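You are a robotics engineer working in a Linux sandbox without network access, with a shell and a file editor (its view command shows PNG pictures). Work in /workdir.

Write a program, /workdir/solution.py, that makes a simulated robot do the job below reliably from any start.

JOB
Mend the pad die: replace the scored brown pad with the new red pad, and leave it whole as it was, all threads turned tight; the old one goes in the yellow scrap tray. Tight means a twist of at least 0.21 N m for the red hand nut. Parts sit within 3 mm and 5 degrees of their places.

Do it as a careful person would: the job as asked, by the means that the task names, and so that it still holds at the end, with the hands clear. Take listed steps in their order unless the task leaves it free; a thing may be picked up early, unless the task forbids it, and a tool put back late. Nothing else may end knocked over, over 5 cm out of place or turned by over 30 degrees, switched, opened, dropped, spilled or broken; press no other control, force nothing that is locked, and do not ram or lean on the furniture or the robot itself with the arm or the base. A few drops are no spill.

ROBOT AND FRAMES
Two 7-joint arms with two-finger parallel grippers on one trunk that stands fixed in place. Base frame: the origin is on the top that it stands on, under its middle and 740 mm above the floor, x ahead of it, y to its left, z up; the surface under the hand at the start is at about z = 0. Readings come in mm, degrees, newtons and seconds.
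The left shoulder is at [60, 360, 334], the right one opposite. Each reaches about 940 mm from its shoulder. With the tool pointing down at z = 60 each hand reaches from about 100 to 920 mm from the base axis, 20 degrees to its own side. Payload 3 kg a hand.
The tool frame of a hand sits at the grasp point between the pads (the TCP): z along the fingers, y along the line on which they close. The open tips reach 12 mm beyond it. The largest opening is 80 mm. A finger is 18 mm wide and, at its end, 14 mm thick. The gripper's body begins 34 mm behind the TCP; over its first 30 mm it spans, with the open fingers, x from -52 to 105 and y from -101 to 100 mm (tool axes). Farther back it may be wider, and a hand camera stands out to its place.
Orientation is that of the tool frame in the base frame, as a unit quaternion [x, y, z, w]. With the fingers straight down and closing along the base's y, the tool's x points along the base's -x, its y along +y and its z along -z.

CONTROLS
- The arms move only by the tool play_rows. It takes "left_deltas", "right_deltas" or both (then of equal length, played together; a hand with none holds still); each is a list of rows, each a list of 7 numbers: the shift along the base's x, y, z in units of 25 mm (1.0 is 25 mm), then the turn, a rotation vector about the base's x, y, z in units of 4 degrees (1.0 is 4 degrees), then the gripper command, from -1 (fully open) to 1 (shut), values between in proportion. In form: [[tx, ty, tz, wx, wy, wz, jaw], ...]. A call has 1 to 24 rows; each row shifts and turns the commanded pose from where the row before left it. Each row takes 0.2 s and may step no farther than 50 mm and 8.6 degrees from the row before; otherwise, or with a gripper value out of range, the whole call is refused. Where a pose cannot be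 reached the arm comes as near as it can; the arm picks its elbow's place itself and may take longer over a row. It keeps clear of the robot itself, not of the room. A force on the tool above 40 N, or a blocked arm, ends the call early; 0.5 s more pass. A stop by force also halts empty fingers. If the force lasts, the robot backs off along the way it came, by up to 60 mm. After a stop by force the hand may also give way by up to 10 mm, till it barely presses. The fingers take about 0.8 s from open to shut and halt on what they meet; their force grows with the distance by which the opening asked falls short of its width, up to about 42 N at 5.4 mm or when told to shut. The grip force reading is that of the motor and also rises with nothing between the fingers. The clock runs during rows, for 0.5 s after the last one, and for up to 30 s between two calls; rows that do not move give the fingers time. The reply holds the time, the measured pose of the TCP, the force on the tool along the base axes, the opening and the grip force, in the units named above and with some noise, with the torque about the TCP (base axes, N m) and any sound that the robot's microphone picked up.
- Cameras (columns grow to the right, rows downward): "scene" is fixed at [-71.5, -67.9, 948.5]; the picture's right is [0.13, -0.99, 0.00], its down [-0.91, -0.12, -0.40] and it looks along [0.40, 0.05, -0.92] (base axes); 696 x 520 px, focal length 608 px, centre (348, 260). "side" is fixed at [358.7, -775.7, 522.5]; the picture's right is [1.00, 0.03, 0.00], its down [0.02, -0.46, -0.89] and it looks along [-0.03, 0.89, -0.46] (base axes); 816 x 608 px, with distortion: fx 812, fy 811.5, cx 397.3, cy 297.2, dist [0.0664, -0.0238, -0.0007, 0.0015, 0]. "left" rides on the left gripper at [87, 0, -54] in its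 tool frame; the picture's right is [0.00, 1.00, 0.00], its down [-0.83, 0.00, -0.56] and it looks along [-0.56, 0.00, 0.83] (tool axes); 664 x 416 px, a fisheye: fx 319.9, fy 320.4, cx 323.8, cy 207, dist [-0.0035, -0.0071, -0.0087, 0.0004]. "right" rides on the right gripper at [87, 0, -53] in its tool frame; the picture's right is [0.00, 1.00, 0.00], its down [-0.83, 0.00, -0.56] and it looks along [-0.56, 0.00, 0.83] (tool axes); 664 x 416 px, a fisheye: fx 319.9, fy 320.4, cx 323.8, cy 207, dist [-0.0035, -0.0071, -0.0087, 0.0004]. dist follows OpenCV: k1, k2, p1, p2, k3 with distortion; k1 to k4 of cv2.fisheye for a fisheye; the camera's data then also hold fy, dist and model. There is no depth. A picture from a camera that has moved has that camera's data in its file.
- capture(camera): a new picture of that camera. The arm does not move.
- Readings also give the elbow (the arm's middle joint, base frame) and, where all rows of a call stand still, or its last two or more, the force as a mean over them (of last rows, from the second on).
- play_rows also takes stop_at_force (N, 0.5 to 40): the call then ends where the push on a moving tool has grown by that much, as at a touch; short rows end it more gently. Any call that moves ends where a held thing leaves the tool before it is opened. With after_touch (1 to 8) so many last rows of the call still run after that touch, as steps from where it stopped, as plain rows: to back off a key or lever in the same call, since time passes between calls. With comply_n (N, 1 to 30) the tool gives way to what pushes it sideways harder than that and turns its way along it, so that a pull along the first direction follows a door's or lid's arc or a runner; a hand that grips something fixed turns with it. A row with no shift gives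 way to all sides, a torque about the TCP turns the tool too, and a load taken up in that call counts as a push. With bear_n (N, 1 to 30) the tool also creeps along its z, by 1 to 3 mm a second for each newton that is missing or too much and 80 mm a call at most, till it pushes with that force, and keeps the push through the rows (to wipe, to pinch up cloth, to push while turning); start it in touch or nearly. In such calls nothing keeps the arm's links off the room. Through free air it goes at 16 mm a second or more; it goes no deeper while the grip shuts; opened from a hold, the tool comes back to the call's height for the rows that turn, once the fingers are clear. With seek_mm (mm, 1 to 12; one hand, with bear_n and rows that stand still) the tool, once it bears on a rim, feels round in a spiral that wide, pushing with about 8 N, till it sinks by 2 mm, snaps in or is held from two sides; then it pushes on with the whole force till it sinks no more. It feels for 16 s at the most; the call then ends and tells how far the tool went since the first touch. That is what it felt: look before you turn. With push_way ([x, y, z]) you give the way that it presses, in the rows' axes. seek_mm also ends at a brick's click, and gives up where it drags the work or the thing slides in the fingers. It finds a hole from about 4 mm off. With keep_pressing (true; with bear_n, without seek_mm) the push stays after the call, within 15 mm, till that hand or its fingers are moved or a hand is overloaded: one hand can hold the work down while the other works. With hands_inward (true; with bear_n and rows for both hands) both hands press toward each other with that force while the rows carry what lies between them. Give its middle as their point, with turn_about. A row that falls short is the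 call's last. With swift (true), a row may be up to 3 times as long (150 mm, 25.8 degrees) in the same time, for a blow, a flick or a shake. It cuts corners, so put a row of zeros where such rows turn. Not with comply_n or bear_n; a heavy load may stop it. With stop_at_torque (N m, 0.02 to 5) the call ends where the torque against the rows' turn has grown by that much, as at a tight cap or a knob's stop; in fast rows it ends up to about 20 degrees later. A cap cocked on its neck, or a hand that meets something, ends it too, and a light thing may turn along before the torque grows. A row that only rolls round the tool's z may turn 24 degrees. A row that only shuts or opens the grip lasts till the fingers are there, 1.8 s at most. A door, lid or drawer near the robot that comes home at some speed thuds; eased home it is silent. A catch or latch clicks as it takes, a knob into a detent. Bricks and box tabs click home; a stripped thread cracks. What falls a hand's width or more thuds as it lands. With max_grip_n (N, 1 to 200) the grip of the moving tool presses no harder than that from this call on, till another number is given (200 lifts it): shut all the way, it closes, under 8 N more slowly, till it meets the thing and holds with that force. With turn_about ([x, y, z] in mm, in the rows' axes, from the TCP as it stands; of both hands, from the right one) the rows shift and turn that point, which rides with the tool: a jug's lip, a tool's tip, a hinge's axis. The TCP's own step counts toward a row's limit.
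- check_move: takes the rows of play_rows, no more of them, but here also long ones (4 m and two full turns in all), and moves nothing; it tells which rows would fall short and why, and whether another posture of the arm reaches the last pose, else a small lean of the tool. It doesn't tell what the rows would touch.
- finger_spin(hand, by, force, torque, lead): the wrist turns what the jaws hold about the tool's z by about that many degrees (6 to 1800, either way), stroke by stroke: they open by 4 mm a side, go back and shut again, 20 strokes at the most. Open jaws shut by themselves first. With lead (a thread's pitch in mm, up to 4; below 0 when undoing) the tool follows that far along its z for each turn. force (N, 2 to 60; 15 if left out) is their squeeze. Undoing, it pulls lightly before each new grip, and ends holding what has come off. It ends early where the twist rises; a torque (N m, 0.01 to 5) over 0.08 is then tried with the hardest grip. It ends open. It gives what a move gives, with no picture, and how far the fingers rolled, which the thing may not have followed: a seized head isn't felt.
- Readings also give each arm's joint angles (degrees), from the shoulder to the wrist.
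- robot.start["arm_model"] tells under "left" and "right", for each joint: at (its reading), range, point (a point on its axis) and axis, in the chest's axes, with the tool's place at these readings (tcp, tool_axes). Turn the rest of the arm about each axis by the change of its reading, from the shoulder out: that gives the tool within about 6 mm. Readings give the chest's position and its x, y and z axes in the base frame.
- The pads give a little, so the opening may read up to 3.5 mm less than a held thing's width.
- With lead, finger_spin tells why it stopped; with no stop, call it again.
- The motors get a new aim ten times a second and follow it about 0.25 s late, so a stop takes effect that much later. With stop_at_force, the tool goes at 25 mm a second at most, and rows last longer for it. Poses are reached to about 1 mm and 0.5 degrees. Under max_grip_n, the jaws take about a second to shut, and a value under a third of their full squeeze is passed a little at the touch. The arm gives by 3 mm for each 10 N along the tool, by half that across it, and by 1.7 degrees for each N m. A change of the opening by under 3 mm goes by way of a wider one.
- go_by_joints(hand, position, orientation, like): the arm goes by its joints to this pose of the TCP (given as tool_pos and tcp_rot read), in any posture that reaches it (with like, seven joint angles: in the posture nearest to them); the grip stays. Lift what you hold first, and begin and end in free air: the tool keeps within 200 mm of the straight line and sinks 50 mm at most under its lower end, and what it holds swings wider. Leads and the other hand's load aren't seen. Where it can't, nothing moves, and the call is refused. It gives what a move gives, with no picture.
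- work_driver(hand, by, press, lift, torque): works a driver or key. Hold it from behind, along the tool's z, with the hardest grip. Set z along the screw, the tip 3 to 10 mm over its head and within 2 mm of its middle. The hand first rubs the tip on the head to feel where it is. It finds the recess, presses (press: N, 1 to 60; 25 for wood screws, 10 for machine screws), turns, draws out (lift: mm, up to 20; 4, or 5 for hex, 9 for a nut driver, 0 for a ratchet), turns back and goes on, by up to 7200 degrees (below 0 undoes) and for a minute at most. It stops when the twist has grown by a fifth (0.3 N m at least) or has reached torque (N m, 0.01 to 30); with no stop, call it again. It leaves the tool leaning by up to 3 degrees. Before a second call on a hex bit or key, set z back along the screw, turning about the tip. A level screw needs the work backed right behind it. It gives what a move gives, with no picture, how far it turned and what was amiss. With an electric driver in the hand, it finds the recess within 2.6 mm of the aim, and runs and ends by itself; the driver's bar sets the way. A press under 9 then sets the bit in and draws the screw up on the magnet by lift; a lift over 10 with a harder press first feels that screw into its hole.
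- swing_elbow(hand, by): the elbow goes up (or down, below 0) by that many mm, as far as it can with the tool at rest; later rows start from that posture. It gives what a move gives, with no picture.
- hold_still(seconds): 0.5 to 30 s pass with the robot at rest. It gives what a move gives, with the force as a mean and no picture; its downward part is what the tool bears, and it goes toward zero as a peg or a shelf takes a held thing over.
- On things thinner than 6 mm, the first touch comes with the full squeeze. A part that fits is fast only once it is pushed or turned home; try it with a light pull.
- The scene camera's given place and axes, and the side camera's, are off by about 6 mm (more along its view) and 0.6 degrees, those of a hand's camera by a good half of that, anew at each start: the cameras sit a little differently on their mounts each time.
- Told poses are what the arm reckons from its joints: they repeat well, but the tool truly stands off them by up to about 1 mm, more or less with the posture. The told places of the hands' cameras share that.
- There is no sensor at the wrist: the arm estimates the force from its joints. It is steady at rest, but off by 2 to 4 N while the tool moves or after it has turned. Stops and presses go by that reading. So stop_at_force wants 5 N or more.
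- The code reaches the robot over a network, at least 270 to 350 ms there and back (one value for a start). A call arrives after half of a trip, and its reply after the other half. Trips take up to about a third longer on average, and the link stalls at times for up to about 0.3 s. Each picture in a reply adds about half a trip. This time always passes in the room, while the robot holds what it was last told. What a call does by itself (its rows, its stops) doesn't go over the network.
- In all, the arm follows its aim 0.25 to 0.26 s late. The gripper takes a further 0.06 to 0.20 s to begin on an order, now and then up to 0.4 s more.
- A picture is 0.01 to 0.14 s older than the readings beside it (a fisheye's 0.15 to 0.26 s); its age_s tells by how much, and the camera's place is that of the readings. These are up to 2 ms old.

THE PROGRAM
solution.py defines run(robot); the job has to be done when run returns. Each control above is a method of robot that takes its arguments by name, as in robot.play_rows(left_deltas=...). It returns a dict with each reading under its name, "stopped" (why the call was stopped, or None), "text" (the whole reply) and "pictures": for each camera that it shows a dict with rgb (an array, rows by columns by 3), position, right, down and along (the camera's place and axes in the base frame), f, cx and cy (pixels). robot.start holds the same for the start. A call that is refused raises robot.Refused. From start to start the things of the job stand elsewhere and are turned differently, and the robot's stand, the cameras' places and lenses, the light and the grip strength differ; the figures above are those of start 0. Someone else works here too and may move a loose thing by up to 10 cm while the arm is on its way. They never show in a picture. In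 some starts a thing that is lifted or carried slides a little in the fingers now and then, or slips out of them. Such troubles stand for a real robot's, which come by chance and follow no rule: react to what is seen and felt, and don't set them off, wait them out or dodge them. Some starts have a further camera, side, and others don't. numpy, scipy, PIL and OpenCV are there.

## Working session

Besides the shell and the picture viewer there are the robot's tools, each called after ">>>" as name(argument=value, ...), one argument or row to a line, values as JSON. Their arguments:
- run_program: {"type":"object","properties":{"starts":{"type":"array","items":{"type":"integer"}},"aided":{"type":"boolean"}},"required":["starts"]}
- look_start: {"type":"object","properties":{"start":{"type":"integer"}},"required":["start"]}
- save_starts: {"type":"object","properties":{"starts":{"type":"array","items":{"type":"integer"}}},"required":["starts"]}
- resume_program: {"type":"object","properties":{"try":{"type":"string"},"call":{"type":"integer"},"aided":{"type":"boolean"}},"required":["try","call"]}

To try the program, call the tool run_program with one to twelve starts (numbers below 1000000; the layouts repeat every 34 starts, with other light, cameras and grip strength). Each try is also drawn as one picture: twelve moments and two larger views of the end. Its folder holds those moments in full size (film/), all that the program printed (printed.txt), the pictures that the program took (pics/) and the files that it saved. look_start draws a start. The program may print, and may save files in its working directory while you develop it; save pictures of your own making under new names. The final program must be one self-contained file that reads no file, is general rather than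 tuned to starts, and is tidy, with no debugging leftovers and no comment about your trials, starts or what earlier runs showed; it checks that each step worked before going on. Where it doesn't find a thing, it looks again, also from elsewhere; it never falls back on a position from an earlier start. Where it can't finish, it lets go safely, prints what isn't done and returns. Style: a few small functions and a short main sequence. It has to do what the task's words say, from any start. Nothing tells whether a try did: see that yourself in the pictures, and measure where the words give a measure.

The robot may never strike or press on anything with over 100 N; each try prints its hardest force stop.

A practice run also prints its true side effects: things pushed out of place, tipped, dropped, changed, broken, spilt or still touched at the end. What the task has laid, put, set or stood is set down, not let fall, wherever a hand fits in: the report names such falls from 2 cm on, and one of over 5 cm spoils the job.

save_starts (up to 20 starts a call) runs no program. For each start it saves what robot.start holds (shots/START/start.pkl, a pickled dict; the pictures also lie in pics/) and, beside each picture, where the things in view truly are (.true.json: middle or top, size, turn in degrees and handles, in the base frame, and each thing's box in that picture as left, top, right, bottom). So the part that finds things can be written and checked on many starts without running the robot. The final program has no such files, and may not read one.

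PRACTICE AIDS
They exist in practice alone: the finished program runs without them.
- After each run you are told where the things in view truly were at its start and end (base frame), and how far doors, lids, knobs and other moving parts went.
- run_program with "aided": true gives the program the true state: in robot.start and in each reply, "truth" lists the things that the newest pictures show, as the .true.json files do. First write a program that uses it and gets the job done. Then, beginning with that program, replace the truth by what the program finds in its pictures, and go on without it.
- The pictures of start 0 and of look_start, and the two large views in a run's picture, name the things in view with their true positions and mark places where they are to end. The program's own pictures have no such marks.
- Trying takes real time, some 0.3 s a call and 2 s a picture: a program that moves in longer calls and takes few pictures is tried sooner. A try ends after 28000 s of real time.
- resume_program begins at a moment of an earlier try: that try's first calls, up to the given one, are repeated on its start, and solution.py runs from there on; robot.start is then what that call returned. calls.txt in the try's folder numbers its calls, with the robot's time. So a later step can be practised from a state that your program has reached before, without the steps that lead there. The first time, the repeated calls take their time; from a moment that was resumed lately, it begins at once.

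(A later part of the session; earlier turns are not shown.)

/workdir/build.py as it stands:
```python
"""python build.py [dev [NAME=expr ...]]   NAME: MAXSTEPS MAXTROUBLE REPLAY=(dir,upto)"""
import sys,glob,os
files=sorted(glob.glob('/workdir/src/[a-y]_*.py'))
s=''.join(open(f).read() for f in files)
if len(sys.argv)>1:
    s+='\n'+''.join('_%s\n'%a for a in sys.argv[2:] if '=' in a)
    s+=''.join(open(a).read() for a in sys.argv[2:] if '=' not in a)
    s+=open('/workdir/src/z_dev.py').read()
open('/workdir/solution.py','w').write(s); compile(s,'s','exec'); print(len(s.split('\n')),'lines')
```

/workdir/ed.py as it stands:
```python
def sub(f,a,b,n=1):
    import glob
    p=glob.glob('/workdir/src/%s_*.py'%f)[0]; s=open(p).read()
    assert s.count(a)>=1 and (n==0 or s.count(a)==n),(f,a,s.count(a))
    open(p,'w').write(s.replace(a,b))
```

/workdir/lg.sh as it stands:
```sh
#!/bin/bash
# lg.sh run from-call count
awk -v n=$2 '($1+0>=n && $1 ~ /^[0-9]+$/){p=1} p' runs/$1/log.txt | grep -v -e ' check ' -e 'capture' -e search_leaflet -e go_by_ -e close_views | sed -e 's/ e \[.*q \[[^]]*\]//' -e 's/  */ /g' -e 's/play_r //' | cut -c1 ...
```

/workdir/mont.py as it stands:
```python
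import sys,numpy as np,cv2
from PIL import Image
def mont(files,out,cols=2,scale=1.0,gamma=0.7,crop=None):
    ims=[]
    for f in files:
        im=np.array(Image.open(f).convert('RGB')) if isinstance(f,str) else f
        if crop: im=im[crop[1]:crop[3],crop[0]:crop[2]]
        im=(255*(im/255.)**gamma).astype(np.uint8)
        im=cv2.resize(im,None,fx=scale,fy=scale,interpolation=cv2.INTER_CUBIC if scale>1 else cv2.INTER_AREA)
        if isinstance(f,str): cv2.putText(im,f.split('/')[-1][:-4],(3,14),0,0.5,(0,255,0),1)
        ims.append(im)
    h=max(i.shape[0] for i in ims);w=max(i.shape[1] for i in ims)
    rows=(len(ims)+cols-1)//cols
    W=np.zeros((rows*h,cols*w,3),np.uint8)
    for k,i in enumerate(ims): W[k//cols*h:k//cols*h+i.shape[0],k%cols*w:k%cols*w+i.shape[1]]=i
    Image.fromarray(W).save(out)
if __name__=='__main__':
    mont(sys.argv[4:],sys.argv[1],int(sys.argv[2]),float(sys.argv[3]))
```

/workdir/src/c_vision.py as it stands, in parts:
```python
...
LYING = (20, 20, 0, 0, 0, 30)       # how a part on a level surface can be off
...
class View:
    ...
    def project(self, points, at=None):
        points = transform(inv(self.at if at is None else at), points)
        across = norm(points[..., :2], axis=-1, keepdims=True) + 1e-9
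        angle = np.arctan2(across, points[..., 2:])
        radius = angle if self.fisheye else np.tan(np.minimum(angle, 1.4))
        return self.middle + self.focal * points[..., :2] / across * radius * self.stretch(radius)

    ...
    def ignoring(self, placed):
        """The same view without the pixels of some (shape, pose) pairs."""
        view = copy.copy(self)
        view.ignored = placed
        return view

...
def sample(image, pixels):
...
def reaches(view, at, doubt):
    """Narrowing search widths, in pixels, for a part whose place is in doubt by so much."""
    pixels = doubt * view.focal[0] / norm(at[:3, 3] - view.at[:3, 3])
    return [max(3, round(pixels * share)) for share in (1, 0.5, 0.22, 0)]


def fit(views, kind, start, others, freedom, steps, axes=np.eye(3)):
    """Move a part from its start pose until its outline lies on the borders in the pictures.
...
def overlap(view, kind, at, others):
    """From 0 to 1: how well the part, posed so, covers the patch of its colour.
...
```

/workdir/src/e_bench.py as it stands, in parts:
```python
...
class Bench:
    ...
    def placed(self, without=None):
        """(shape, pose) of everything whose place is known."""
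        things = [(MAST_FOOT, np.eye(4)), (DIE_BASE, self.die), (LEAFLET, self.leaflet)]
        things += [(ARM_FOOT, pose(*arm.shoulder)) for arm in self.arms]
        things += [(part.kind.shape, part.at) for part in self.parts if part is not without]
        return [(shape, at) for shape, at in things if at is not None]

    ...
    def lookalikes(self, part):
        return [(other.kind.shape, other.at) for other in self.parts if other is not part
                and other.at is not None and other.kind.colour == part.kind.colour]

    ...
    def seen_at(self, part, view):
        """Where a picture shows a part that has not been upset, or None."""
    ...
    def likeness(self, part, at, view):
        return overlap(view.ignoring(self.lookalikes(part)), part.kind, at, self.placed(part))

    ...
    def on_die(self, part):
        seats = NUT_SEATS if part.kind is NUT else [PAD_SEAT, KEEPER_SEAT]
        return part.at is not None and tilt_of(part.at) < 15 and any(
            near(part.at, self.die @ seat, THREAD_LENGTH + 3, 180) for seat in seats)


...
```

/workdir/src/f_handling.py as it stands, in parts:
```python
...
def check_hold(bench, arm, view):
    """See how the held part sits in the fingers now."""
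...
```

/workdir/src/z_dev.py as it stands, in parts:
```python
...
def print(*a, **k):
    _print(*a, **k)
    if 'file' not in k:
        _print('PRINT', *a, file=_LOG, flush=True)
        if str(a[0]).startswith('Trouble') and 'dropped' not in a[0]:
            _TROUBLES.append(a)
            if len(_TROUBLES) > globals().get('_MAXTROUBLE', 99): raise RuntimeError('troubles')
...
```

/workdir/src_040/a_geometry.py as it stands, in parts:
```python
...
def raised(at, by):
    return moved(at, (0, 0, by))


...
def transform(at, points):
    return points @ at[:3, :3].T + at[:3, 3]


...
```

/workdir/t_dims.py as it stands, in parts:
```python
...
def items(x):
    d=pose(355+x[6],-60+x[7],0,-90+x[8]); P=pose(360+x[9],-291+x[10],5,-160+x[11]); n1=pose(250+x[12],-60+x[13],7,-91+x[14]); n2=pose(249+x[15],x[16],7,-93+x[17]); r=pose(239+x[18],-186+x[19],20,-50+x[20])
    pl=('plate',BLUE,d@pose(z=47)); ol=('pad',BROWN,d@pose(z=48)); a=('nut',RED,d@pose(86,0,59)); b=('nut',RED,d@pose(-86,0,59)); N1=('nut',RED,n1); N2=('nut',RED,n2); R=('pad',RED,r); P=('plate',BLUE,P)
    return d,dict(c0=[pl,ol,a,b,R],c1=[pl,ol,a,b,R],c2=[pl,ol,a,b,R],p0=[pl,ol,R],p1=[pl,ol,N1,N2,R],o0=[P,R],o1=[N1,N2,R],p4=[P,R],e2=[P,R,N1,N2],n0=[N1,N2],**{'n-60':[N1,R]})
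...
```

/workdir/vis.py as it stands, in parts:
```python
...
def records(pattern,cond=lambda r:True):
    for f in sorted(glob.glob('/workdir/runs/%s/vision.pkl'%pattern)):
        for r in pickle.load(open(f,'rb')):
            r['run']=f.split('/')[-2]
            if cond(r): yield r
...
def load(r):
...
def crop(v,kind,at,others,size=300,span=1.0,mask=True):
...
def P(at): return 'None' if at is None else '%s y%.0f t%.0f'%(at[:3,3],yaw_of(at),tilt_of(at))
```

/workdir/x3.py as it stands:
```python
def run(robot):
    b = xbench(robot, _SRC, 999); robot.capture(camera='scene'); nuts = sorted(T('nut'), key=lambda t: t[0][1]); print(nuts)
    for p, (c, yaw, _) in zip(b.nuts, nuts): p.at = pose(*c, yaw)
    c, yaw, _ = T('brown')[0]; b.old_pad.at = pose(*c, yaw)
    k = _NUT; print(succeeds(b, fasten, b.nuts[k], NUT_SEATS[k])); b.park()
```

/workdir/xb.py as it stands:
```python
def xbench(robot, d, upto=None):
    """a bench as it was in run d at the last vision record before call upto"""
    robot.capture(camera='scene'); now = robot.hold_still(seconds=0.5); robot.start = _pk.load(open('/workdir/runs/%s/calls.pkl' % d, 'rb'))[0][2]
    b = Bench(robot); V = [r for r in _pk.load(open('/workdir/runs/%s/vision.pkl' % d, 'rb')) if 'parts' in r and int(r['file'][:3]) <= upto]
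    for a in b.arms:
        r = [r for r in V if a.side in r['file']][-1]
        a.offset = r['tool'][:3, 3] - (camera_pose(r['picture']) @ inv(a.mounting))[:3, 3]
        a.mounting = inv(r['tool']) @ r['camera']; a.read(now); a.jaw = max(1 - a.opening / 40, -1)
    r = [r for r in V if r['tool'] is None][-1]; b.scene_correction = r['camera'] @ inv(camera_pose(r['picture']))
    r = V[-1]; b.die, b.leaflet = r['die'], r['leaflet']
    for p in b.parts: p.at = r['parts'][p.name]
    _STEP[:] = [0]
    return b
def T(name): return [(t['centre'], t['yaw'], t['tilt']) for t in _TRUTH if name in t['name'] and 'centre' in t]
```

>>> resume_program(
  try="043_start240",
  call=372,
  aided=true,
)

```text
start 240: the program ran to its end; ended at 1138 s after 98 calls; force stops 1, the hardest at 40 N; side effects: none; picture: runs/048_start240/film.png
truly, at the start (base frame, mm): new red pad middle [251.0, -180.0, 20.0], turned -13.0 degrees; keeper plate middle [305.0, -10.0, 47.0], turned -90.0 degrees; red hand nut middle [305.0, 76.0, 59.0], turned -90.0 degrees; red hand nut middle [305.0, -96.0, 59.0], turned -90.0 degrees; scored brown pad middle [305.0, -10.0, 48.0], turned -90.0 degrees; yellow scrap tray top [315.0, 215.0, 4.0], turned -90.0 degrees; pad die leaflet middle [535.0, -80.0, 133.0], turned -91.0 degrees; yellow scrap tray middle [315.0, 215.0, 15.0], turned -90.0 degrees
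truly, at the end (base frame, mm): new red pad middle [305.0, -10.0, 48.0], turned 90.0 degrees; keeper plate middle [305.0, -10.0, 47.0], turned -90.0 degrees; red hand nut middle [220.0, 179.0, 7.0], turned 0.0 degrees; red hand nut middle [305.0, -96.0, 59.0], turned 128.0 degrees; scored brown pad middle [314.0, 195.0, 24.0], turned -91.0 degrees; yellow scrap tray top [315.0, 215.0, 4.0], turned -90.0 degrees
[([258.0, -108.0, 7.0], 50.0, 0), ([220.0, 179.0, 7.0], 0.0, 0)]
True
```

```bash
cd /workdir && ./lg.sh 048_start240 0 22; python build.py dev "SRC='047_start246'" NUT=1 xb.py x3.py
```

```text
PRINT [([258.0, -108.0, 7.0], 50.0, 0), ([220.0, 179.0, 7.0], 0.0, 0)]
===== fasten ['right nut', '']
 seen_at scrap tray [314.7 218.5 15. ] y89.7 t0.0 ov 0.92 (0.1s)
 seen_at left nut [218.1 181.7 7. ] y0.1 t0.0 ov 0.93 ERR [-1.9 2.7 0. ] y0.1 truetilt 0 (0.1s)
 seen_at right nut [ 257.4 -107.6 7. ] y50.5 t0.0 ov 0.90 ERR [-0.6 0.4 0. ] y0.5 truetilt 0 (0.1s)
 seen_at brown pad [312.4 197.3 24. ] y-90.5 t0.0 ov 0.96 ERR [-1.6 2.3 0. ] y0.5 truetilt 0 (0.1s)
 choose None (0.1s)
 choose right nut left approach [0. 0. 8.4] y-180.0 t15.0 o49 goal [ 250. -180. 7.] y45.0 t0.0 (0.4s)
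8 t881 l 11 [ 260.1 -107.1 76.4] [-129.9 14.9 0.1] o 49.0 F [0 2 0] ['stops so far: 4, the hardest at 40 N']
 seen_at right nut [ 255.7 -108.2 7. ] y50.0 t0.0 ov 0.85 ERR [-2.3 -0.2 0. ] y0.0 truetilt 0 (0.3s)
10 t884 l 17 {'stop_at_force': 6} [ 259.2 -108.1 51.4] [-129.9 15.1 0.1] o 49.0 F [ 1 -1 -1] ['stops so far: 4, the hardest at 40 N', "stopped in row 9 (left hand): the force on the tool changed by as
11 t886 l 3 [ 259.5 -107.4 111.2] [-129.9 14.9 -0.1] o 49.0 F [ 1 -1 0] ['stops so far: 4, the hardest at 40 N']
 choose None (5.9s)
12 t903 l 11 [ 332. -110.5 330.7] [-105.3 0.4 0. ] o 49.0 F [ 0 0 -1] ['stops so far: 4, the hardest at 40 N']
 choose None (5.9s)
 choose None (5.8s)
28 t953 l 15 [ 258. -108.4 66.5] [-179.9 -0.3 -0.1] o 4.2 F [1 0 0] ['stops so far: 4, the hardest at 40 N']
 still_there right nut True shown 0.39/1.00 (0.0s)
30 t957 l 12 {'stop_at_force': 6} [ 258. -108.5 26.3] [-179.8 0.3 0. ] o 4.2 F [-1 -1 1] ['stops so far: 4, the hardest at 40 N', "stopped in row 12 (left hand): the force on the tool changed by as mu
31 t961 l 20 {'bear_n': 5} [173.9 -78.2 26. ] [-179.7 0.5 0.2] o 4.2 F [ 1 -1 5] ['stops so far: 4, the hardest at 40 N']
32 t963 l 2 [173.2 -77.3 64.1] [-179.8 0.3 0. ] o 4.2 F [-2 -1 -2] ['stops so far: 4, the hardest at 40 N']
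33 t966 l 15 [ 332.1 -110.3 330.5] [-105.5 -0.2 0.1] o 4.2 F [-1 0 -2] ['stops so far: 4, the hardest at 40 N']
1678 lines
```

>>> resume_program(
  try="043_start246",
  call=529,
  aided=true,
)

```text
start 246: the program ran to its end; ended at 1218 s after 55 calls; force stops 0; side effects: none; picture: runs/049_start246/film.png
truly, at the start (base frame, mm): new red pad middle [154.0, 30.0, 20.0], turned -20.0 degrees; keeper plate middle [305.0, 40.0, 47.0], turned -90.0 degrees; red hand nut middle [305.0, 126.0, 59.0], turned -90.0 degrees; red hand nut middle [305.0, -46.0, 59.0], turned -90.0 degrees; scored brown pad middle [305.0, 40.0, 48.0], turned -90.0 degrees; yellow scrap tray top [262.0, 206.0, 4.0], turned -157.0 degrees; pad die leaflet middle [526.0, 59.0, 133.0], turned -83.0 degrees
truly, at the end (base frame, mm): new red pad middle [305.0, 40.0, 48.0], turned -90.0 degrees; keeper plate middle [305.0, 40.0, 47.0], turned -90.0 degrees; red hand nut middle [305.0, 126.0, 59.0], turned 35.0 degrees; red hand nut middle [305.0, -46.0, 59.0], turned 52.0 degrees; scored brown pad middle [263.0, 205.0, 24.0], turned 24.0 degrees; yellow scrap tray top [262.0, 206.0, 4.0], turned -157.0 degrees
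[([305.0, -46.0, 59.0], 52.0, 0), ([280.0, 300.0, 7.0], 1.0, 0)]
True
```

```bash
cd /workdir && ./lg.sh 049_start246 0 18; python build.py
```

```text
PRINT [([305.0, -46.0, 59.0], 52.0, 0), ([280.0, 300.0, 7.0], 1.0, 0)]
===== fasten ['left nut', '']
 seen_at scrap tray [263.3 205.2 15. ] y23.3 t0.0 ov 0.91 (0.1s)
 seen_at left nut [279.3 297.6 7. ] y-0.2 t0.0 ov 0.91 ERR [-0.7 -2.4 0. ] y-1.2 truetilt 0 (0.1s)
 seen_at brown pad [261.5 203.6 24. ] y23.7 t0.0 ov 0.94 ERR [-1.5 -1.4 0. ] y-0.3 truetilt 0 (0.1s)
 choose left nut right approach [-0. 0. 7.5] y135.0 t0.0 o49 goal [304.9 126.2 67. ] y-45.1 t0.0 (0.1s)
8 t1095 r 13 [281.2 300.1 74.7] [135.8 -0.2 0.1] o 48.7 F [0 0 0] 
 seen_at left nut [280.6 300. 7. ] y1.1 t0.0 ov 0.97 ERR [0.6 0. 0. ] y0.1 truetilt 0 (0.1s)
10 t1100 r 17 {'stop_at_force': 6} [279.7 300.5 14.1] [136. 0.3 0.2] o 48.7 F [-1 0 0] 
 still_there left nut True shown 0.67/1.00 (0.0s)
12 t1102 r 2 [279.8 300.5 14. ] [136.2 0.3 0.1] o 28.4 F [0 0 0] 
13 t1105 r 10 {'stop_at_force': 20} [280.1 300.5 54.2] [136.2 0.3 0.1] o 28.4 F [0 2 0] 
 check_hold left nut in tool [-0. -0. -7.4] y-135.8 t1.1 ov 0.95 ERR [ 0.1 -0.2 0. ] y-0.6 truetilt 1 (0.0s)
 choose left nut right approach [-0.1 0.1 7.4] y135.8 t1.1 o28 goal [304.9 126.2 67. ] y62.4 t0.0 (0.0s)
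16 t1110 r 14 [304.5 126.5 114.3] [-161.7 0.9 -0.1] o 28.4 F [-1 0 0] 
 check_hold left nut in tool [-0. -0. -7.3] y-136.2 t1.3 ov 0.93 ERR [-0.4 -1. 0.2] y-0.9 truetilt 1 (0.0s)
 seen_at scrap tray [259.7 206.7 15. ] y23.1 t0.0 ov 0.87 ERR [-2.3 0.7 0. ] y0.1 truetilt 0 (0.1s)
 seen_at brown pad [262.3 204.6 24. ] y23.7 t0.0 ov 0.97 ERR [-0.7 -0.4 0. ] y-0.3 truetilt 0 (0.1s)
1529 lines
```

```bash
cd /workdir && python - <<'E'
from ed import sub
sub('f','for z in (0, 15, 30, 45))):','for z in range(0, 50, 9))):')
E
for s in 139 144 240; do grep -B6 -A6 "still_there.*False" runs/047_start$s/log.txt | grep -e seen_at -e still_there -e choose -e capture -e '^--' | sed 's/  */ /g' | cut -c1-150; echo ==; done
```

```text
188 capture right
 seen_at brown pad [305.1 90.2 48. ] y-90.2 t0.0 ov 0.95 ERR [ 0.1 0.2 -0. ] y-0.2 truetilt 0 (0.1s)
190 capture right
 seen_at brown pad [305.3 81.6 48. ] y-89.9 t0.0 ov 0.84 ERR [ 0.3 -8.4 -0. ] y0.1 truetilt 0 (0.1s)
 still_there brown pad False shown 0.90/0.95 (0.1s)
 choose brown pad right approach [12. 0. 13.] y180.0 t0.0 o42 goal [303.9 270.6 24. ] y-86.9 t0.0 (0.1s)
195 capture right
--
259 capture left
 seen_at right nut [ 219.3 -121.2 7. ] y-88.4 t0.0 ov 0.94 ERR [ 0.3 -0.2 0. ] y0.6 truetilt 0 (0.1s)
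261 capture left
 seen_at right nut [ 286.2 -109.1 7. ] y-73.2 t0.0 ov 0.97 ERR [ 1.2 -0.1 0. ] y0.8 truetilt 0 (0.4s)
 still_there right nut False shown 1.00/1.00 (0.4s)
 choose right nut left approach [-0. 0. 7.5] y-0.0 t0.0 o49 goal [305.7 4. 67. ] y-89.7 t0.0 (0.1s)
266 capture left
==
176 capture right
 seen_at brown pad [305.8 40.5 48. ] y-88.8 t0.0 ov 0.95 ERR [ 0.8 0.5 -0. ] y1.2 truetilt 0 (0.1s)
178 capture right
 seen_at brown pad [305.7 29.1 48. ] y-89.0 t0.0 ov 0.80 ERR [ 0.7 -10.9 -0. ] y1.0 truetilt 0 (0.1s)
 still_there brown pad False shown 0.89/0.95 (0.1s)
 choose brown pad right approach [-12. 0. 13.] y180.0 t0.0 o42 goal [264.1 205.3 24. ] y23.5 t0.0 (0.1s)
183 capture right
==
299 capture right
 seen_at left nut [220.2 180.9 7. ] y-45.7 t0.0 ov 0.94 ERR [ 1.2 -0.1 0. ] y0.3 truetilt 0 (0.1s)
301 capture right
 seen_at left nut None ov 0.00 TRUE [([219.0, 181.0, 7.0], 44.0, 0), ([305.0, -96.0, 59.0], 48.0, 0)] (0.3s)
 still_there left nut False shown 1.00/1.00 (0.3s)
 choose left nut right approach [-0. 0. 7.5] y45.0 t0.0 o49 goal [304.9 76. 67. ] y45.0 t0.0 (0.1s)
==
```

```bash
cd /workdir && rm -f pics/a.png && python - <<'E'
from vis import *
r=[r for r in records('047_start240',lambda r:r.get('file')=='301_right')][0]
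b,p,v,t=load(r); others=b.placed(p); v=v.ignoring(b.lookalikes(p))
print(P(p.at),t['centre'],overlap(v,p.kind,p.at,others))
at=fit([v],p.kind,p.at,others,LYING,reaches(v,p.at,9)); print(P(at),overlap(v,p.kind,at,others))
mont([cv2.resize(np.uint8(np.clip(v.rgb*120,0,255)),(640,400)),crop(v,p.kind,p.at,others,400),crop(v,p.kind,at,others,400)],'pics/a.png',3,gamma=1)
px=v.project(transform(p.at,np.array([[8,0,7],[0,8,7],[-8,0,7],[0,-8,7.]]))); print(sample(v.hsv,px).round(2).tolist())
E
```

```text
[220.2 180.9   7. ] y-46 t0 [219.0, 181.0, 7.0] 0.2757229320780094
[219.5 180.8   7. ] y-43 t0 0.2775537634408602
[[316.7099914550781, 0.47999998927116394, 0.8999999761581421], [326.67999267578125, 0.5199999809265137, 0.8700000047683716], [323.3999938964844, 0.5099999904632568, 1.100000023841858], [328.2799987792969, 0.5299999713897705, 1.1200000047683716]]
```

View /workdir/pics/a.png

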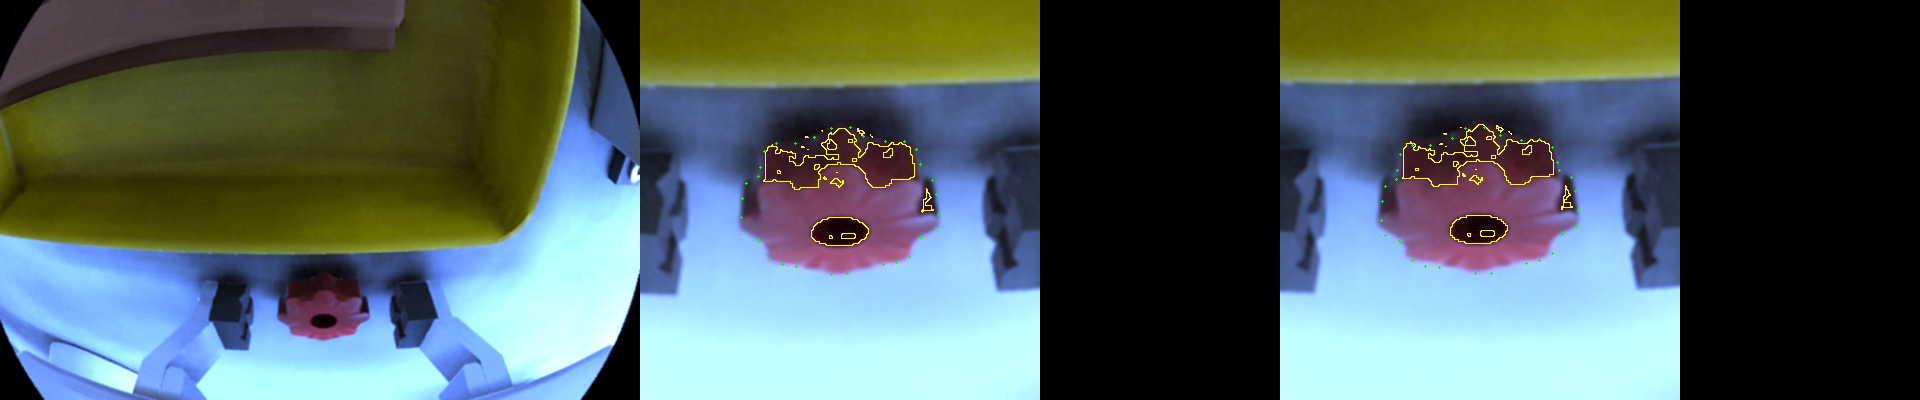

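```bash
cd /workdir && cat > t4.py <<'E'
import glob,cv2,numpy as np,random
def wb(f,thr):
    rgb=cv2.GaussianBlur(np.float32(cv2.imread(f)[...,::-1]),(0,0),.7)[::3,::3]
    m=(rgb.mean(2)>.5*rgb.mean())&(rgb.min(2)>thr*rgb.max(2)); lit=rgb[m]
    return np.median(lit/lit.mean(1,keepdims=True),axis=0),np.median(lit),m.mean()
S={int(d.split('start')[-1]):d for d in sorted(glob.glob('runs/0*_start*')) if len(glob.glob(d+'/pics/*.png'))>40}
r=[]
for s,d in S.items():
    for c in 'scene','left','right':
        w=wb(f'{d}/pics/000_{c}.png',0)[0]; r.append(w.min()/w.max())
print(len(S),'cast min/max',np.percentile(r,[0,1,5,50]).round(2))
random.seed(1); out={0:[],.5:[],.6:[],.65:[]}
for s in [240,246]+random.sample(sorted(S),14):
  for d in ([S[s]] if s not in(240,246) else [f'runs/043_start{s}']):
    for c in 'left','right':
        F=glob.glob(f'{d}/pics/*_{c}.png')
        for t in out:
            W=[wb(f,t) for f in F]; ref=np.median([w[0] for w in W],axis=0)
            out[t]+=[(np.ptp(np.log(w[0]/ref)),w[2],f) for w,f in zip(W,F)]
for t,o in out.items():
    o.sort(); print(t,len(o),np.percentile([x[0] for x in o],[50,90,99,100]).round(3),'least share %.3f'%min(x[1] for x in o),[(round(float(x[0]),2),x[2][5:].replace('/pics','')) for x in o[-3:]])
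print({x[2][5:17] for x in out[0] if x[0]>.3})
E
python t4.py
```

```text
108 cast min/max [0.65 0.78 0.81 0.92]
0 983 [0.005 0.017 0.972 1.012] least share 0.718 [(1.0, '043_start246/577_right.png'), (1.0, '043_start246/355_right.png'), (1.01, '043_start246/450_right.png')]
0.5 983 [0.003 0.01  0.03  0.053] least share 0.327 [(0.05, '022_start116/000_right.png'), (0.05, '041_start242/000_left.png'), (0.05, '019_start38/000_left.png')]
0.6 983 [0.003 0.01  0.03  0.053] least share 0.320 [(0.05, '022_start116/000_right.png'), (0.05, '041_start242/000_left.png'), (0.05, '019_start38/000_left.png')]
0.65 983 [0.003 0.01  0.03  0.053] least share 0.319 [(0.05, '022_start116/000_right.png'), (0.05, '041_start242/000_left.png'), (0.05, '019_start38/000_left.png')]
{'043_start246'}
```

```bash
cd /workdir && python - <<'E'
from ed import sub
sub('c','''        lit = rgb[rgb.mean(2) > 0.5 * rgb.mean()]
        self.rgb = rgb / np.median(lit / lit.mean(1, keepdims=True), axis=0) / np.median(lit)
''','''        grey = rgb[(rgb.mean(2) > 0.5 * rgb.mean()) & (rgb.min(2) > 0.5 * rgb.max(2))]
        self.rgb = rgb / np.median(grey / grey.mean(1, keepdims=True), axis=0) / np.median(grey)
''')
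sub('f','''    """False if a picture with a free view of the part's place does not show it there."""''','''    """False if a picture with a free view of a loose part's place does not show it there."""''')
sub('f','    if unhidden < max(0.3, 0.9 * in_view):','    if bench.on_die(part) or unhidden < max(0.3, 0.9 * in_view):')
E
cat > t5.py <<'E'
from vis import *
from multiprocessing import Pool
cv2.setNumThreads(1)
def close(r): return r.get('tool') is not None and r['fn'] in('seen','held','seated') and r['parts'][r['part']] is not None and norm((r['parts'][r['part']]-r['tool'])[:2,3])<35 and 'index' in r['picture']
def job(r):
    try: b,p,v,t=load(r)
    except Exception as e: return None
    if t is None or norm(t['centre']-p.at[:3,3])>15: return None
    h=(r['tool']-p.at)[2,3]; fn=r['fn']
    if fn=='seen':
        fn='look' if h>45 else 'still'
        if fn=='still' and b.on_die(p): return None
        at=b.seen_at(p,v); s=0 if at is None else b.likeness(p,at,v); e=99 if at is None else norm(at[:2,3]-t['centre'][:2])
    elif fn=='held':
        a=b.arms[0]; a.tool=r['tool']; a.load=p; a.grasp=inv(p.at)@a.tool; check_hold(b,a,v); s=b.likeness(p,p.at,v); e=norm(p.at[:3,3]-t['centre'])
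    else: s=b.likeness(p,p.at,v); e=b.likeness(p,raised(p.at,6),v)-s
    return fn,p.name.split()[-1] if 'nut' in p.name else p.name,s,e,r['run']+':'+r['file']
R=[r for pat in sys.argv[1:] for r in records(pat,close)]
with Pool(2) as p: O=[o for o in p.map(job,R,20) if o]
pickle.dump(O,open('t5.pkl','wb'))
for key in sorted({o[:2] for o in O}):
    L=[o for o in O if o[:2]==key]; lo=min(L,key=lambda o:o[2]); hi=max(L,key=lambda o:o[3])
    print(*key,len(L),'score p5 %.2f min %.2f'%(np.percentile([o[2] for o in L],5),lo[2]),lo[4],'| err p95 %.2f max %.2f'%(np.percentile([o[3] for o in L],95),hi[3]),hi[4])
E
time OMP_NUM_THREADS=1 OPENBLAS_NUM_THREADS=1 python t5.py '028_*' '035_*' '047_*' '031_*'
```

```text
held brown pad 69 score p5 0.90 min 0.86 031_start83:323_right | err p95 2.46 max 3.20 031_start93:241_right
held keeper plate 135 score p5 0.93 min 0.92 047_start139:246_right | err p95 1.42 max 2.35 035_start213:255_left
held nut 322 score p5 0.87 min 0.74 031_start89:461_left | err p95 1.91 max 5.39 031_start91:667_right
held red pad 78 score p5 0.94 min 0.92 035_start205:275_left | err p95 2.08 max 3.90 031_start83:427_right
look brown pad 72 score p5 0.90 min 0.87 031_start83:328_right | err p95 1.98 max 2.38 028_start111:175_right
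look keeper plate 112 score p5 0.94 min 0.89 031_start83:240_right | err p95 1.25 max 3.60 031_start83:233_right
look nut 256 score p5 0.89 min 0.81 031_start88:044_left | err p95 1.13 max 1.54 031_start89:169_right
look red pad 54 score p5 0.97 min 0.96 035_start205:304_left | err p95 1.46 max 2.51 035_start205:304_left
look scrap tray 32 score p5 0.89 min 0.87 028_start81:194_right | err p95 2.06 max 2.32 031_start92:281_right
seated keeper plate 29 score p5 0.92 min 0.91 047_start138:236_right | err p95 -0.05 max -0.04 028_start82:238_left
seated nut 64 score p5 0.81 min 0.79 031_start92:384_left | err p95 -0.09 max -0.08 028_start81:352_right
seated red pad 32 score p5 0.95 min 0.94 035_start205:318_left | err p95 -0.01 max -0.00 031_start87:357_right
still brown pad 4 score p5 0.89 min 0.89 031_start92:275_right | err p95 0.54 max 0.55 031_start88:214_right
still keeper plate 45 score p5 0.93 min 0.87 031_start83:242_right | err p95 1.22 max 8.10 031_start83:235_right
still nut 94 score p5 0.90 min 0.76 031_start87:431_right | err p95 1.32 max 1.83 031_start89:171_right
still red pad 41 score p5 0.95 min 0.92 035_start205:272_left | err p95 1.31 max 1.93 035_start205:306_left
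real	1m48.157s
user	3m26.421s
sys	0m3.039s
```

```bash
cd /workdir && cp -r src src_050 && python build.py dev MAXTROUBLE=9 DROP=0.35
```

```text
1659 lines
```

>>> run_program(
  starts=[140,141,143,149,150,153,157,160,163,168,172,180],
  aided=true,
)

```text
start 140: the program ran to its end; ended at 1643 s after 699 calls; force stops 0; side effects: none; picture: runs/050_start140/film.png
truly, at the start (base frame, mm): new red pad middle [166.0, -260.0, 20.0], turned -42.0 degrees; keeper plate middle [355.0, -60.0, 47.0], turned -90.0 degrees; red hand nut middle [355.0, 26.0, 59.0], turned -90.0 degrees; red hand nut middle [355.0, -146.0, 59.0], turned -90.0 degrees; scored brown pad middle [355.0, -60.0, 48.0], turned -90.0 degrees; yellow scrap tray top [365.0, 165.0, 4.0], turned -90.0 degrees; pad die leaflet middle [592.0, 62.0, 133.0], turned -86.0 degrees; yellow scrap tray middle [365.0, 165.0, 15.0], turned -90.0 degrees; blue banded die middle [250.0, -430.0, 32.0], turned -90.0 degrees; green banded die middle [250.0, -506.0, 32.0], turned -90.0 degrees; die set-up leaflet middle [624.0, -680.0, 133.0], turned -90.0 degrees; yellow banded die middle [250.0, -580.0, 32.0], turned -90.0 degrees
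truly, at the end (base frame, mm): new red pad middle [355.0, -59.0, 48.0], turned -90.0 degrees; keeper plate middle [355.0, -60.0, 47.0], turned -90.0 degrees; red hand nut middle [355.0, 26.0, 59.0], turned -11.0 degrees; red hand nut middle [355.0, -146.0, 59.0], turned 14.0 degrees; scored brown pad middle [366.0, 166.0, 24.0], turned -91.0 degrees; yellow scrap tray top [365.0, 165.0, 4.0], turned -90.0 degrees
Trouble: dropped right nut.
Trouble: the right nut left the fingers.
Trouble: dropped brown pad.
Trouble: dropped red pad.
Trouble: dropped keeper plate.
Trouble: dropped left nut.
The die is mended.

start 141: the program ran to its end; ended at 1366 s after 590 calls; force stops 0; side effects: none; picture: runs/050_start141/film.png
truly, at the start (base frame, mm): new red pad middle [218.0, -70.0, 20.0], turned 59.0 degrees; keeper plate middle [355.0, -60.0, 47.0], turned -90.0 degrees; red hand nut middle [355.0, 26.0, 59.0], turned -90.0 degrees; red hand nut middle [355.0, -146.0, 59.0], turned -90.0 degrees; scored brown pad middle [355.0, -60.0, 48.0], turned -90.0 degrees; yellow scrap tray top [365.0, 165.0, 4.0], turned -90.0 degrees; pad die leaflet middle [568.0, -183.0, 133.0], turned -88.0 degrees; yellow scrap tray middle [365.0, 165.0, 15.0], turned -90.0 degrees
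truly, at the end (base frame, mm): new red pad middle [355.0, -60.0, 48.0], turned 90.0 degrees; keeper plate middle [355.0, -59.0, 47.0], turned -90.0 degrees; red hand nut middle [355.0, 26.0, 59.0], turned -99.0 degrees; red hand nut middle [355.0, -146.0, 59.0], turned -166.0 degrees; scored brown pad middle [368.0, 165.0, 24.0], turned -90.0 degrees; yellow scrap tray top [365.0, 165.0, 4.0], turned -90.0 degrees
Trouble: dropped left nut.
Trouble: dropped keeper plate.
Trouble: the right nut has not caught the thread.
Trouble: the right nut has not caught the thread.
Trouble: dropped right nut.
Trouble: dropped left nut.
The die is mended.

start 143: the program ran to its end; ended at 994 s after 411 calls; force stops 0; side effects: none; picture: runs/050_start143/film.png
truly, at the start (base frame, mm): new red pad middle [219.0, 8.0, 20.0], turned -56.0 degrees; keeper plate middle [355.0, -10.0, 47.0], turned -90.0 degrees; red hand nut middle [355.0, 76.0, 59.0], turned -90.0 degrees; red hand nut middle [355.0, -96.0, 59.0], turned -90.0 degrees; scored brown pad middle [355.0, -10.0, 48.0], turned -90.0 degrees; yellow scrap tray top [365.0, 215.0, 4.0], turned -90.0 degrees; pad die leaflet middle [576.0, 15.0, 133.0], turned -87.0 degrees; yellow scrap tray middle [365.0, 215.0, 15.0], turned -90.0 degrees; blue banded die middle [250.0, -380.0, 32.0], turned -90.0 degrees
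truly, at the end (base frame, mm): new red pad middle [355.0, -9.0, 48.0], turned -90.0 degrees; keeper plate middle [355.0, -9.0, 47.0], turned -90.0 degrees; red hand nut middle [355.0, 76.0, 59.0], turned -8.0 degrees; red hand nut middle [355.0, -96.0, 59.0], turned 54.0 degrees; scored brown pad middle [366.0, 213.0, 24.0], turned -90.0 degrees; yellow scrap tray top [365.0, 215.0, 4.0], turned -90.0 degrees
Trouble: dropped left nut.
Trouble: dropped keeper plate.
The die is mended.

start 149: the program ran to its end; ended at 1135 s after 466 calls; force stops 0; side effects: none; picture: runs/050_start149/film.png
truly, at the start (base frame, mm): new red pad middle [153.0, -25.0, 20.0], turned -51.0 degrees; keeper plate middle [355.0, 40.0, 47.0], turned -90.0 degrees; red hand nut middle [355.0, 126.0, 59.0], turned -90.0 degrees; red hand nut middle [355.0, -46.0, 59.0], turned -90.0 degrees; scored brown pad middle [355.0, 40.0, 48.0], turned -90.0 degrees; yellow scrap tray top [365.0, 265.0, 4.0], turned -90.0 degrees; pad die leaflet middle [560.0, 132.0, 133.0], turned -86.0 degrees; yellow scrap tray middle [365.0, 265.0, 15.0], turned -90.0 degrees; die set-up leaflet middle [624.0, -580.0, 133.0], turned -90.0 degrees
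truly, at the end (base frame, mm): new red pad middle [355.0, 40.0, 48.0], turned 90.0 degrees; keeper plate middle [356.0, 40.0, 47.0], turned -90.0 degrees; red hand nut middle [355.0, 126.0, 59.0], turned -143.0 degrees; red hand nut middle [355.0, -46.0, 59.0], turned -168.0 degrees; scored brown pad middle [366.0, 268.0, 24.0], turned -90.0 degrees; yellow scrap tray top [365.0, 265.0, 4.0], turned -90.0 degrees
Trouble: dropped right nut.
Trouble: the left nut left the fingers.
Trouble: dropped brown pad.
The die is mended.

start 150: the program ran to its end; ended at 1495 s after 616 calls; force stops 0; side effects: none; picture: runs/050_start150/film.png
truly, at the start (base frame, mm): new red pad middle [288.0, -199.0, 20.0], turned -139.0 degrees; keeper plate middle [305.0, -10.0, 47.0], turned -90.0 degrees; red hand nut middle [305.0, 76.0, 59.0], turned -90.0 degrees; red hand nut middle [305.0, -96.0, 59.0], turned -90.0 degrees; scored brown pad middle [305.0, -10.0, 48.0], turned -90.0 degrees; yellow scrap tray top [315.0, 215.0, 4.0], turned -90.0 degrees; pad die leaflet middle [487.0, -131.0, 133.0], turned -87.0 degrees; yellow scrap tray middle [315.0, 215.0, 15.0], turned -90.0 degrees; blue banded die middle [200.0, -380.0, 32.0], turned -90.0 degrees; die set-up leaflet middle [574.0, -630.0, 133.0], turned -90.0 degrees; green banded die middle [200.0, -456.0, 32.0], turned -90.0 degrees
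truly, at the end (base frame, mm): new red pad middle [305.0, -10.0, 48.0], turned -90.0 degrees; keeper plate middle [306.0, -11.0, 47.0], turned -90.0 degrees; red hand nut middle [305.0, 76.0, 59.0], turned 74.0 degrees; red hand nut middle [305.0, -96.0, 59.0], turned 47.0 degrees; scored brown pad middle [315.0, 214.0, 24.0], turned -90.0 degrees; yellow scrap tray top [315.0, 215.0, 4.0], turned -90.0 degrees
Trouble: dropped left nut.
Trouble: dropped brown pad.
Trouble: dropped keeper plate.
Trouble: the keeper plate does not go down into its place.
The die is mended.

start 153: the program ran to its end; ended at 1883 s after 783 calls; force stops 3, the hardest at 40 N; side effects: none; picture: runs/050_start153/film.png
truly, at the start (base frame, mm): new red pad middle [160.0, -117.0, 20.0], turned -94.0 degrees; keeper plate middle [355.0, -60.0, 47.0], turned -90.0 degrees; red hand nut middle [355.0, 26.0, 59.0], turned -90.0 degrees; red hand nut middle [355.0, -146.0, 59.0], turned -90.0 degrees; scored brown pad middle [355.0, -60.0, 48.0], turned -90.0 degrees; yellow scrap tray top [365.0, 165.0, 4.0], turned -90.0 degrees; pad die leaflet middle [576.0, -84.0, 133.0], turned -94.0 degrees; yellow scrap tray middle [365.0, 165.0, 15.0], turned -90.0 degrees; blue banded die middle [250.0, -430.0, 32.0], turned -90.0 degrees; die set-up leaflet middle [624.0, -680.0, 133.0], turned -90.0 degrees; green banded die middle [250.0, -506.0, 32.0], turned -90.0 degrees; yellow banded die middle [250.0, -580.0, 32.0], turned -90.0 degrees
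truly, at the end (base frame, mm): new red pad middle [355.0, -60.0, 48.0], turned -90.0 degrees; keeper plate middle [355.0, -61.0, 47.0], turned -90.0 degrees; red hand nut middle [355.0, 26.0, 59.0], turned -121.0 degrees; red hand nut middle [355.0, -146.0, 59.0], turned -78.0 degrees; scored brown pad middle [367.0, 166.0, 24.0], turned -90.0 degrees; yellow scrap tray top [365.0, 165.0, 4.0], turned -90.0 degrees
Trouble: dropped right nut.
Trouble: dropped left nut.
Trouble: the right arm stopped short: stopped in row 8 (right hand): the force on the tool passed its limit at 40 N (the readings are from after the stop); the commanded pose is now the measured one.
Trouble: the right arm stopped short: stopped in row 8 (right hand): the force on the tool passed its limit at 40 N (the readings are from after the stop); the commanded pose is now the measured one.
Trouble: the left arm stopped short: stopped in row 7 (left hand): the force on the tool passed its limit at 40 N (the readings are from after the stop); the commanded pose is now the measured one.
Trouble: dropped keeper plate.
Trouble: dropped red pad.
Trouble: the keeper plate is not where it was.
Trouble: dropped right nut.
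Trouble: dropped left nut.
The die is mended.

start 157: the program ran to its end; ended at 562 s after 258 calls; force stops 0; side effects: none; picture: runs/050_start157/film.png
truly, at the start (base frame, mm): new red pad middle [208.0, -58.0, 20.0], turned -107.0 degrees; keeper plate middle [355.0, 40.0, 47.0], turned -90.0 degrees; red hand nut middle [355.0, 126.0, 59.0], turned -90.0 degrees; red hand nut middle [355.0, -46.0, 59.0], turned -90.0 degrees; scored brown pad middle [355.0, 40.0, 48.0], turned -90.0 degrees; yellow scrap tray top [354.0, 224.0, 4.0], turned -33.0 degrees; pad die leaflet middle [580.0, -13.0, 133.0], turned -86.0 degrees; yellow scrap tray middle [354.0, 224.0, 15.0], turned -33.0 degrees
truly, at the end (base frame, mm): new red pad middle [206.0, -58.0, 20.0], turned -104.0 degrees; keeper plate middle [270.0, 53.0, 5.0], turned -100.0 degrees; red hand nut middle [219.0, 180.0, 7.0], turned 0.0 degrees; red hand nut middle [341.0, -179.0, 7.0], turned 0.0 degrees; scored brown pad middle [355.0, 40.0, 48.0], turned -90.0 degrees; yellow scrap tray top [354.0, 224.0, 4.0], turned -33.0 degrees
Trouble: dropped keeper plate.
Trouble: no hand has a clear way with the keeper plate.
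Trouble: no hand has a clear way with the keeper plate.
Trouble: no hand has a clear way with the keeper plate.
Trouble: no hand has a clear way with the keeper plate.
Trouble: no hand has a clear way with the keeper plate.
Not done: take off the keeper plate; lay the brown pad in the tray; put in the red pad; put on the keeper plate; screw the right nut tight; screw the left nut tight; see that the brown pad is still in the tray

start 160: the program ran to its end; ended at 1245 s after 514 calls; force stops 0; side effects: none; picture: runs/050_start160/film.png
truly, at the start (base frame, mm): new red pad middle [322.0, -221.0, 20.0], turned 86.0 degrees; keeper plate middle [355.0, 90.0, 47.0], turned -90.0 degrees; red hand nut middle [355.0, 176.0, 59.0], turned -90.0 degrees; red hand nut middle [355.0, 4.0, 59.0], turned -90.0 degrees; scored brown pad middle [355.0, 90.0, 48.0], turned -90.0 degrees; yellow scrap tray top [230.0, 99.0, 4.0], turned -178.0 degrees; pad die leaflet middle [610.0, 131.0, 133.0], turned -95.0 degrees; blue banded die middle [250.0, -280.0, 32.0], turned -90.0 degrees
truly, at the end (base frame, mm): new red pad middle [355.0, 90.0, 48.0], turned 90.0 degrees; keeper plate middle [355.0, 91.0, 47.0], turned -90.0 degrees; red hand nut middle [355.0, 176.0, 59.0], turned -52.0 degrees; red hand nut middle [355.0, 4.0, 59.0], turned -107.0 degrees; scored brown pad middle [229.0, 100.0, 24.0], turned 1.0 degrees; yellow scrap tray top [230.0, 99.0, 4.0], turned -178.0 degrees
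Trouble: dropped right nut.
Trouble: dropped left nut.
Trouble: dropped red pad.
Trouble: dropped keeper plate.
The die is mended.

start 163: the program ran to its end; ended at 1109 s after 468 calls; force stops 0; side effects: none; picture: runs/050_start163/film.png
truly, at the start (base frame, mm): new red pad middle [259.0, -6.0, 20.0], turned 81.0 degrees; keeper plate middle [355.0, -60.0, 47.0], turned -90.0 degrees; red hand nut middle [355.0, 26.0, 59.0], turned -90.0 degrees; red hand nut middle [355.0, -146.0, 59.0], turned -90.0 degrees; scored brown pad middle [355.0, -60.0, 48.0], turned -90.0 degrees; yellow scrap tray top [397.0, 104.0, 4.0], turned 126.0 degrees; pad die leaflet middle [604.0, -140.0, 133.0], turned -91.0 degrees; die set-up leaflet middle [624.0, -680.0, 133.0], turned -90.0 degrees
truly, at the end (base frame, mm): new red pad middle [355.0, -59.0, 48.0], turned 90.0 degrees; keeper plate middle [355.0, -59.0, 47.0], turned -90.0 degrees; red hand nut middle [355.0, 26.0, 59.0], turned 26.0 degrees; red hand nut middle [355.0, -146.0, 59.0], turned -92.0 degrees; scored brown pad middle [395.0, 105.0, 24.0], turned -54.0 degrees; yellow scrap tray top [397.0, 104.0, 4.0], turned 126.0 degrees
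Trouble: dropped keeper plate.
Trouble: dropped brown pad.
Trouble: the brown pad left the fingers.
The die is mended.

start 168: the program ran to its end; ended at 934 s after 403 calls; force stops 0; side effects: none; picture: runs/050_start168/film.png
truly, at the start (base frame, mm): new red pad middle [235.0, -201.0, 20.0], turned 99.0 degrees; keeper plate middle [355.0, 40.0, 47.0], turned -90.0 degrees; red hand nut middle [355.0, 126.0, 59.0], turned -90.0 degrees; red hand nut middle [355.0, -46.0, 59.0], turned -90.0 degrees; scored brown pad middle [355.0, 40.0, 48.0], turned -90.0 degrees; yellow scrap tray top [232.0, 10.0, 4.0], turned 57.0 degrees; pad die leaflet middle [553.0, -11.0, 133.0], turned -90.0 degrees
truly, at the end (base frame, mm): new red pad middle [355.0, 40.0, 48.0], turned 90.0 degrees; keeper plate middle [355.0, 39.0, 47.0], turned -90.0 degrees; red hand nut middle [355.0, 126.0, 59.0], turned 31.0 degrees; red hand nut middle [355.0, -46.0, 59.0], turned 14.0 degrees; scored brown pad middle [232.0, 10.0, 24.0], turned -122.0 degrees; yellow scrap tray top [232.0, 10.0, 4.0], turned 57.0 degrees
Trouble: dropped red pad.
Trouble: dropped left nut.
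The die is mended.

start 172: the program ran to its end; ended at 1213 s after 543 calls; force stops 0; side effects: none; picture: runs/050_start172/film.png
truly, at the start (base frame, mm): new red pad middle [251.0, -180.0, 20.0], turned -13.0 degrees; keeper plate middle [305.0, -10.0, 47.0], turned -90.0 degrees; red hand nut middle [305.0, 76.0, 59.0], turned -90.0 degrees; red hand nut middle [305.0, -96.0, 59.0], turned -90.0 degrees; scored brown pad middle [305.0, -10.0, 48.0], turned -90.0 degrees; yellow scrap tray top [315.0, 215.0, 4.0], turned -90.0 degrees; pad die leaflet middle [535.0, -80.0, 133.0], turned -91.0 degrees; blue banded die middle [200.0, -380.0, 32.0], turned -90.0 degrees
truly, at the end (base frame, mm): new red pad middle [305.0, -10.0, 48.0], turned 90.0 degrees; keeper plate middle [305.0, -11.0, 47.0], turned -90.0 degrees; red hand nut middle [305.0, 76.0, 59.0], turned -4.0 degrees; red hand nut middle [305.0, -96.0, 59.0], turned 78.0 degrees; scored brown pad middle [317.0, 220.0, 24.0], turned -91.0 degrees; yellow scrap tray top [316.0, 219.0, 4.0], turned -91.0 degrees
Trouble: dropped right nut.
Trouble: dropped keeper plate.
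Trouble: dropped keeper plate.
Trouble: dropped left nut.
The die is mended.

start 180: the program ran to its end; ended at 817 s after 340 calls; force stops 1, the hardest at 40 N; side effects: none; picture: runs/050_start180/film.png
truly, at the start (base frame, mm): new red pad middle [189.0, -203.0, 20.0], turned 7.0 degrees; keeper plate middle [255.0, -60.0, 47.0], turned -90.0 degrees; red hand nut middle [255.0, 26.0, 59.0], turned -90.0 degrees; red hand nut middle [255.0, -146.0, 59.0], turned -90.0 degrees; scored brown pad middle [255.0, -60.0, 48.0], turned -90.0 degrees; yellow scrap tray top [265.0, 165.0, 4.0], turned -90.0 degrees; pad die leaflet middle [507.0, -31.0, 133.0], turned -88.0 degrees; die set-up leaflet middle [524.0, -680.0, 133.0], turned -90.0 degrees; yellow scrap tray middle [265.0, 165.0, 15.0], turned -90.0 degrees
truly, at the end (base frame, mm): new red pad middle [189.0, -203.0, 20.0], turned 7.0 degrees; keeper plate middle [131.0, 90.0, 5.0], turned -90.0 degrees; red hand nut middle [280.0, 300.0, 7.0], turned 45.0 degrees; red hand nut middle [281.0, -270.0, 7.0], turned -135.0 degrees; scored brown pad middle [253.0, -60.0, 49.0], turned -90.0 degrees; yellow scrap tray top [265.0, 165.0, 4.0], turned -90.0 degrees
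Trouble: dropped right nut.
Trouble: the brown pad left the fingers.
Trouble: the brown pad sticks.
Trouble: the fingers did not close rightly on the brown pad.
Trouble: the brown pad sticks.
Trouble: the brown pad sticks.
Trouble: the brown pad sticks.
Not done: lay the brown pad in the tray; put in the red pad; put on the keeper plate; screw the right nut tight; screw the left nut tight; see that the brown pad is still in the tray
```

```bash
cd /workdir && python build.py
```

```text
1529 lines
```

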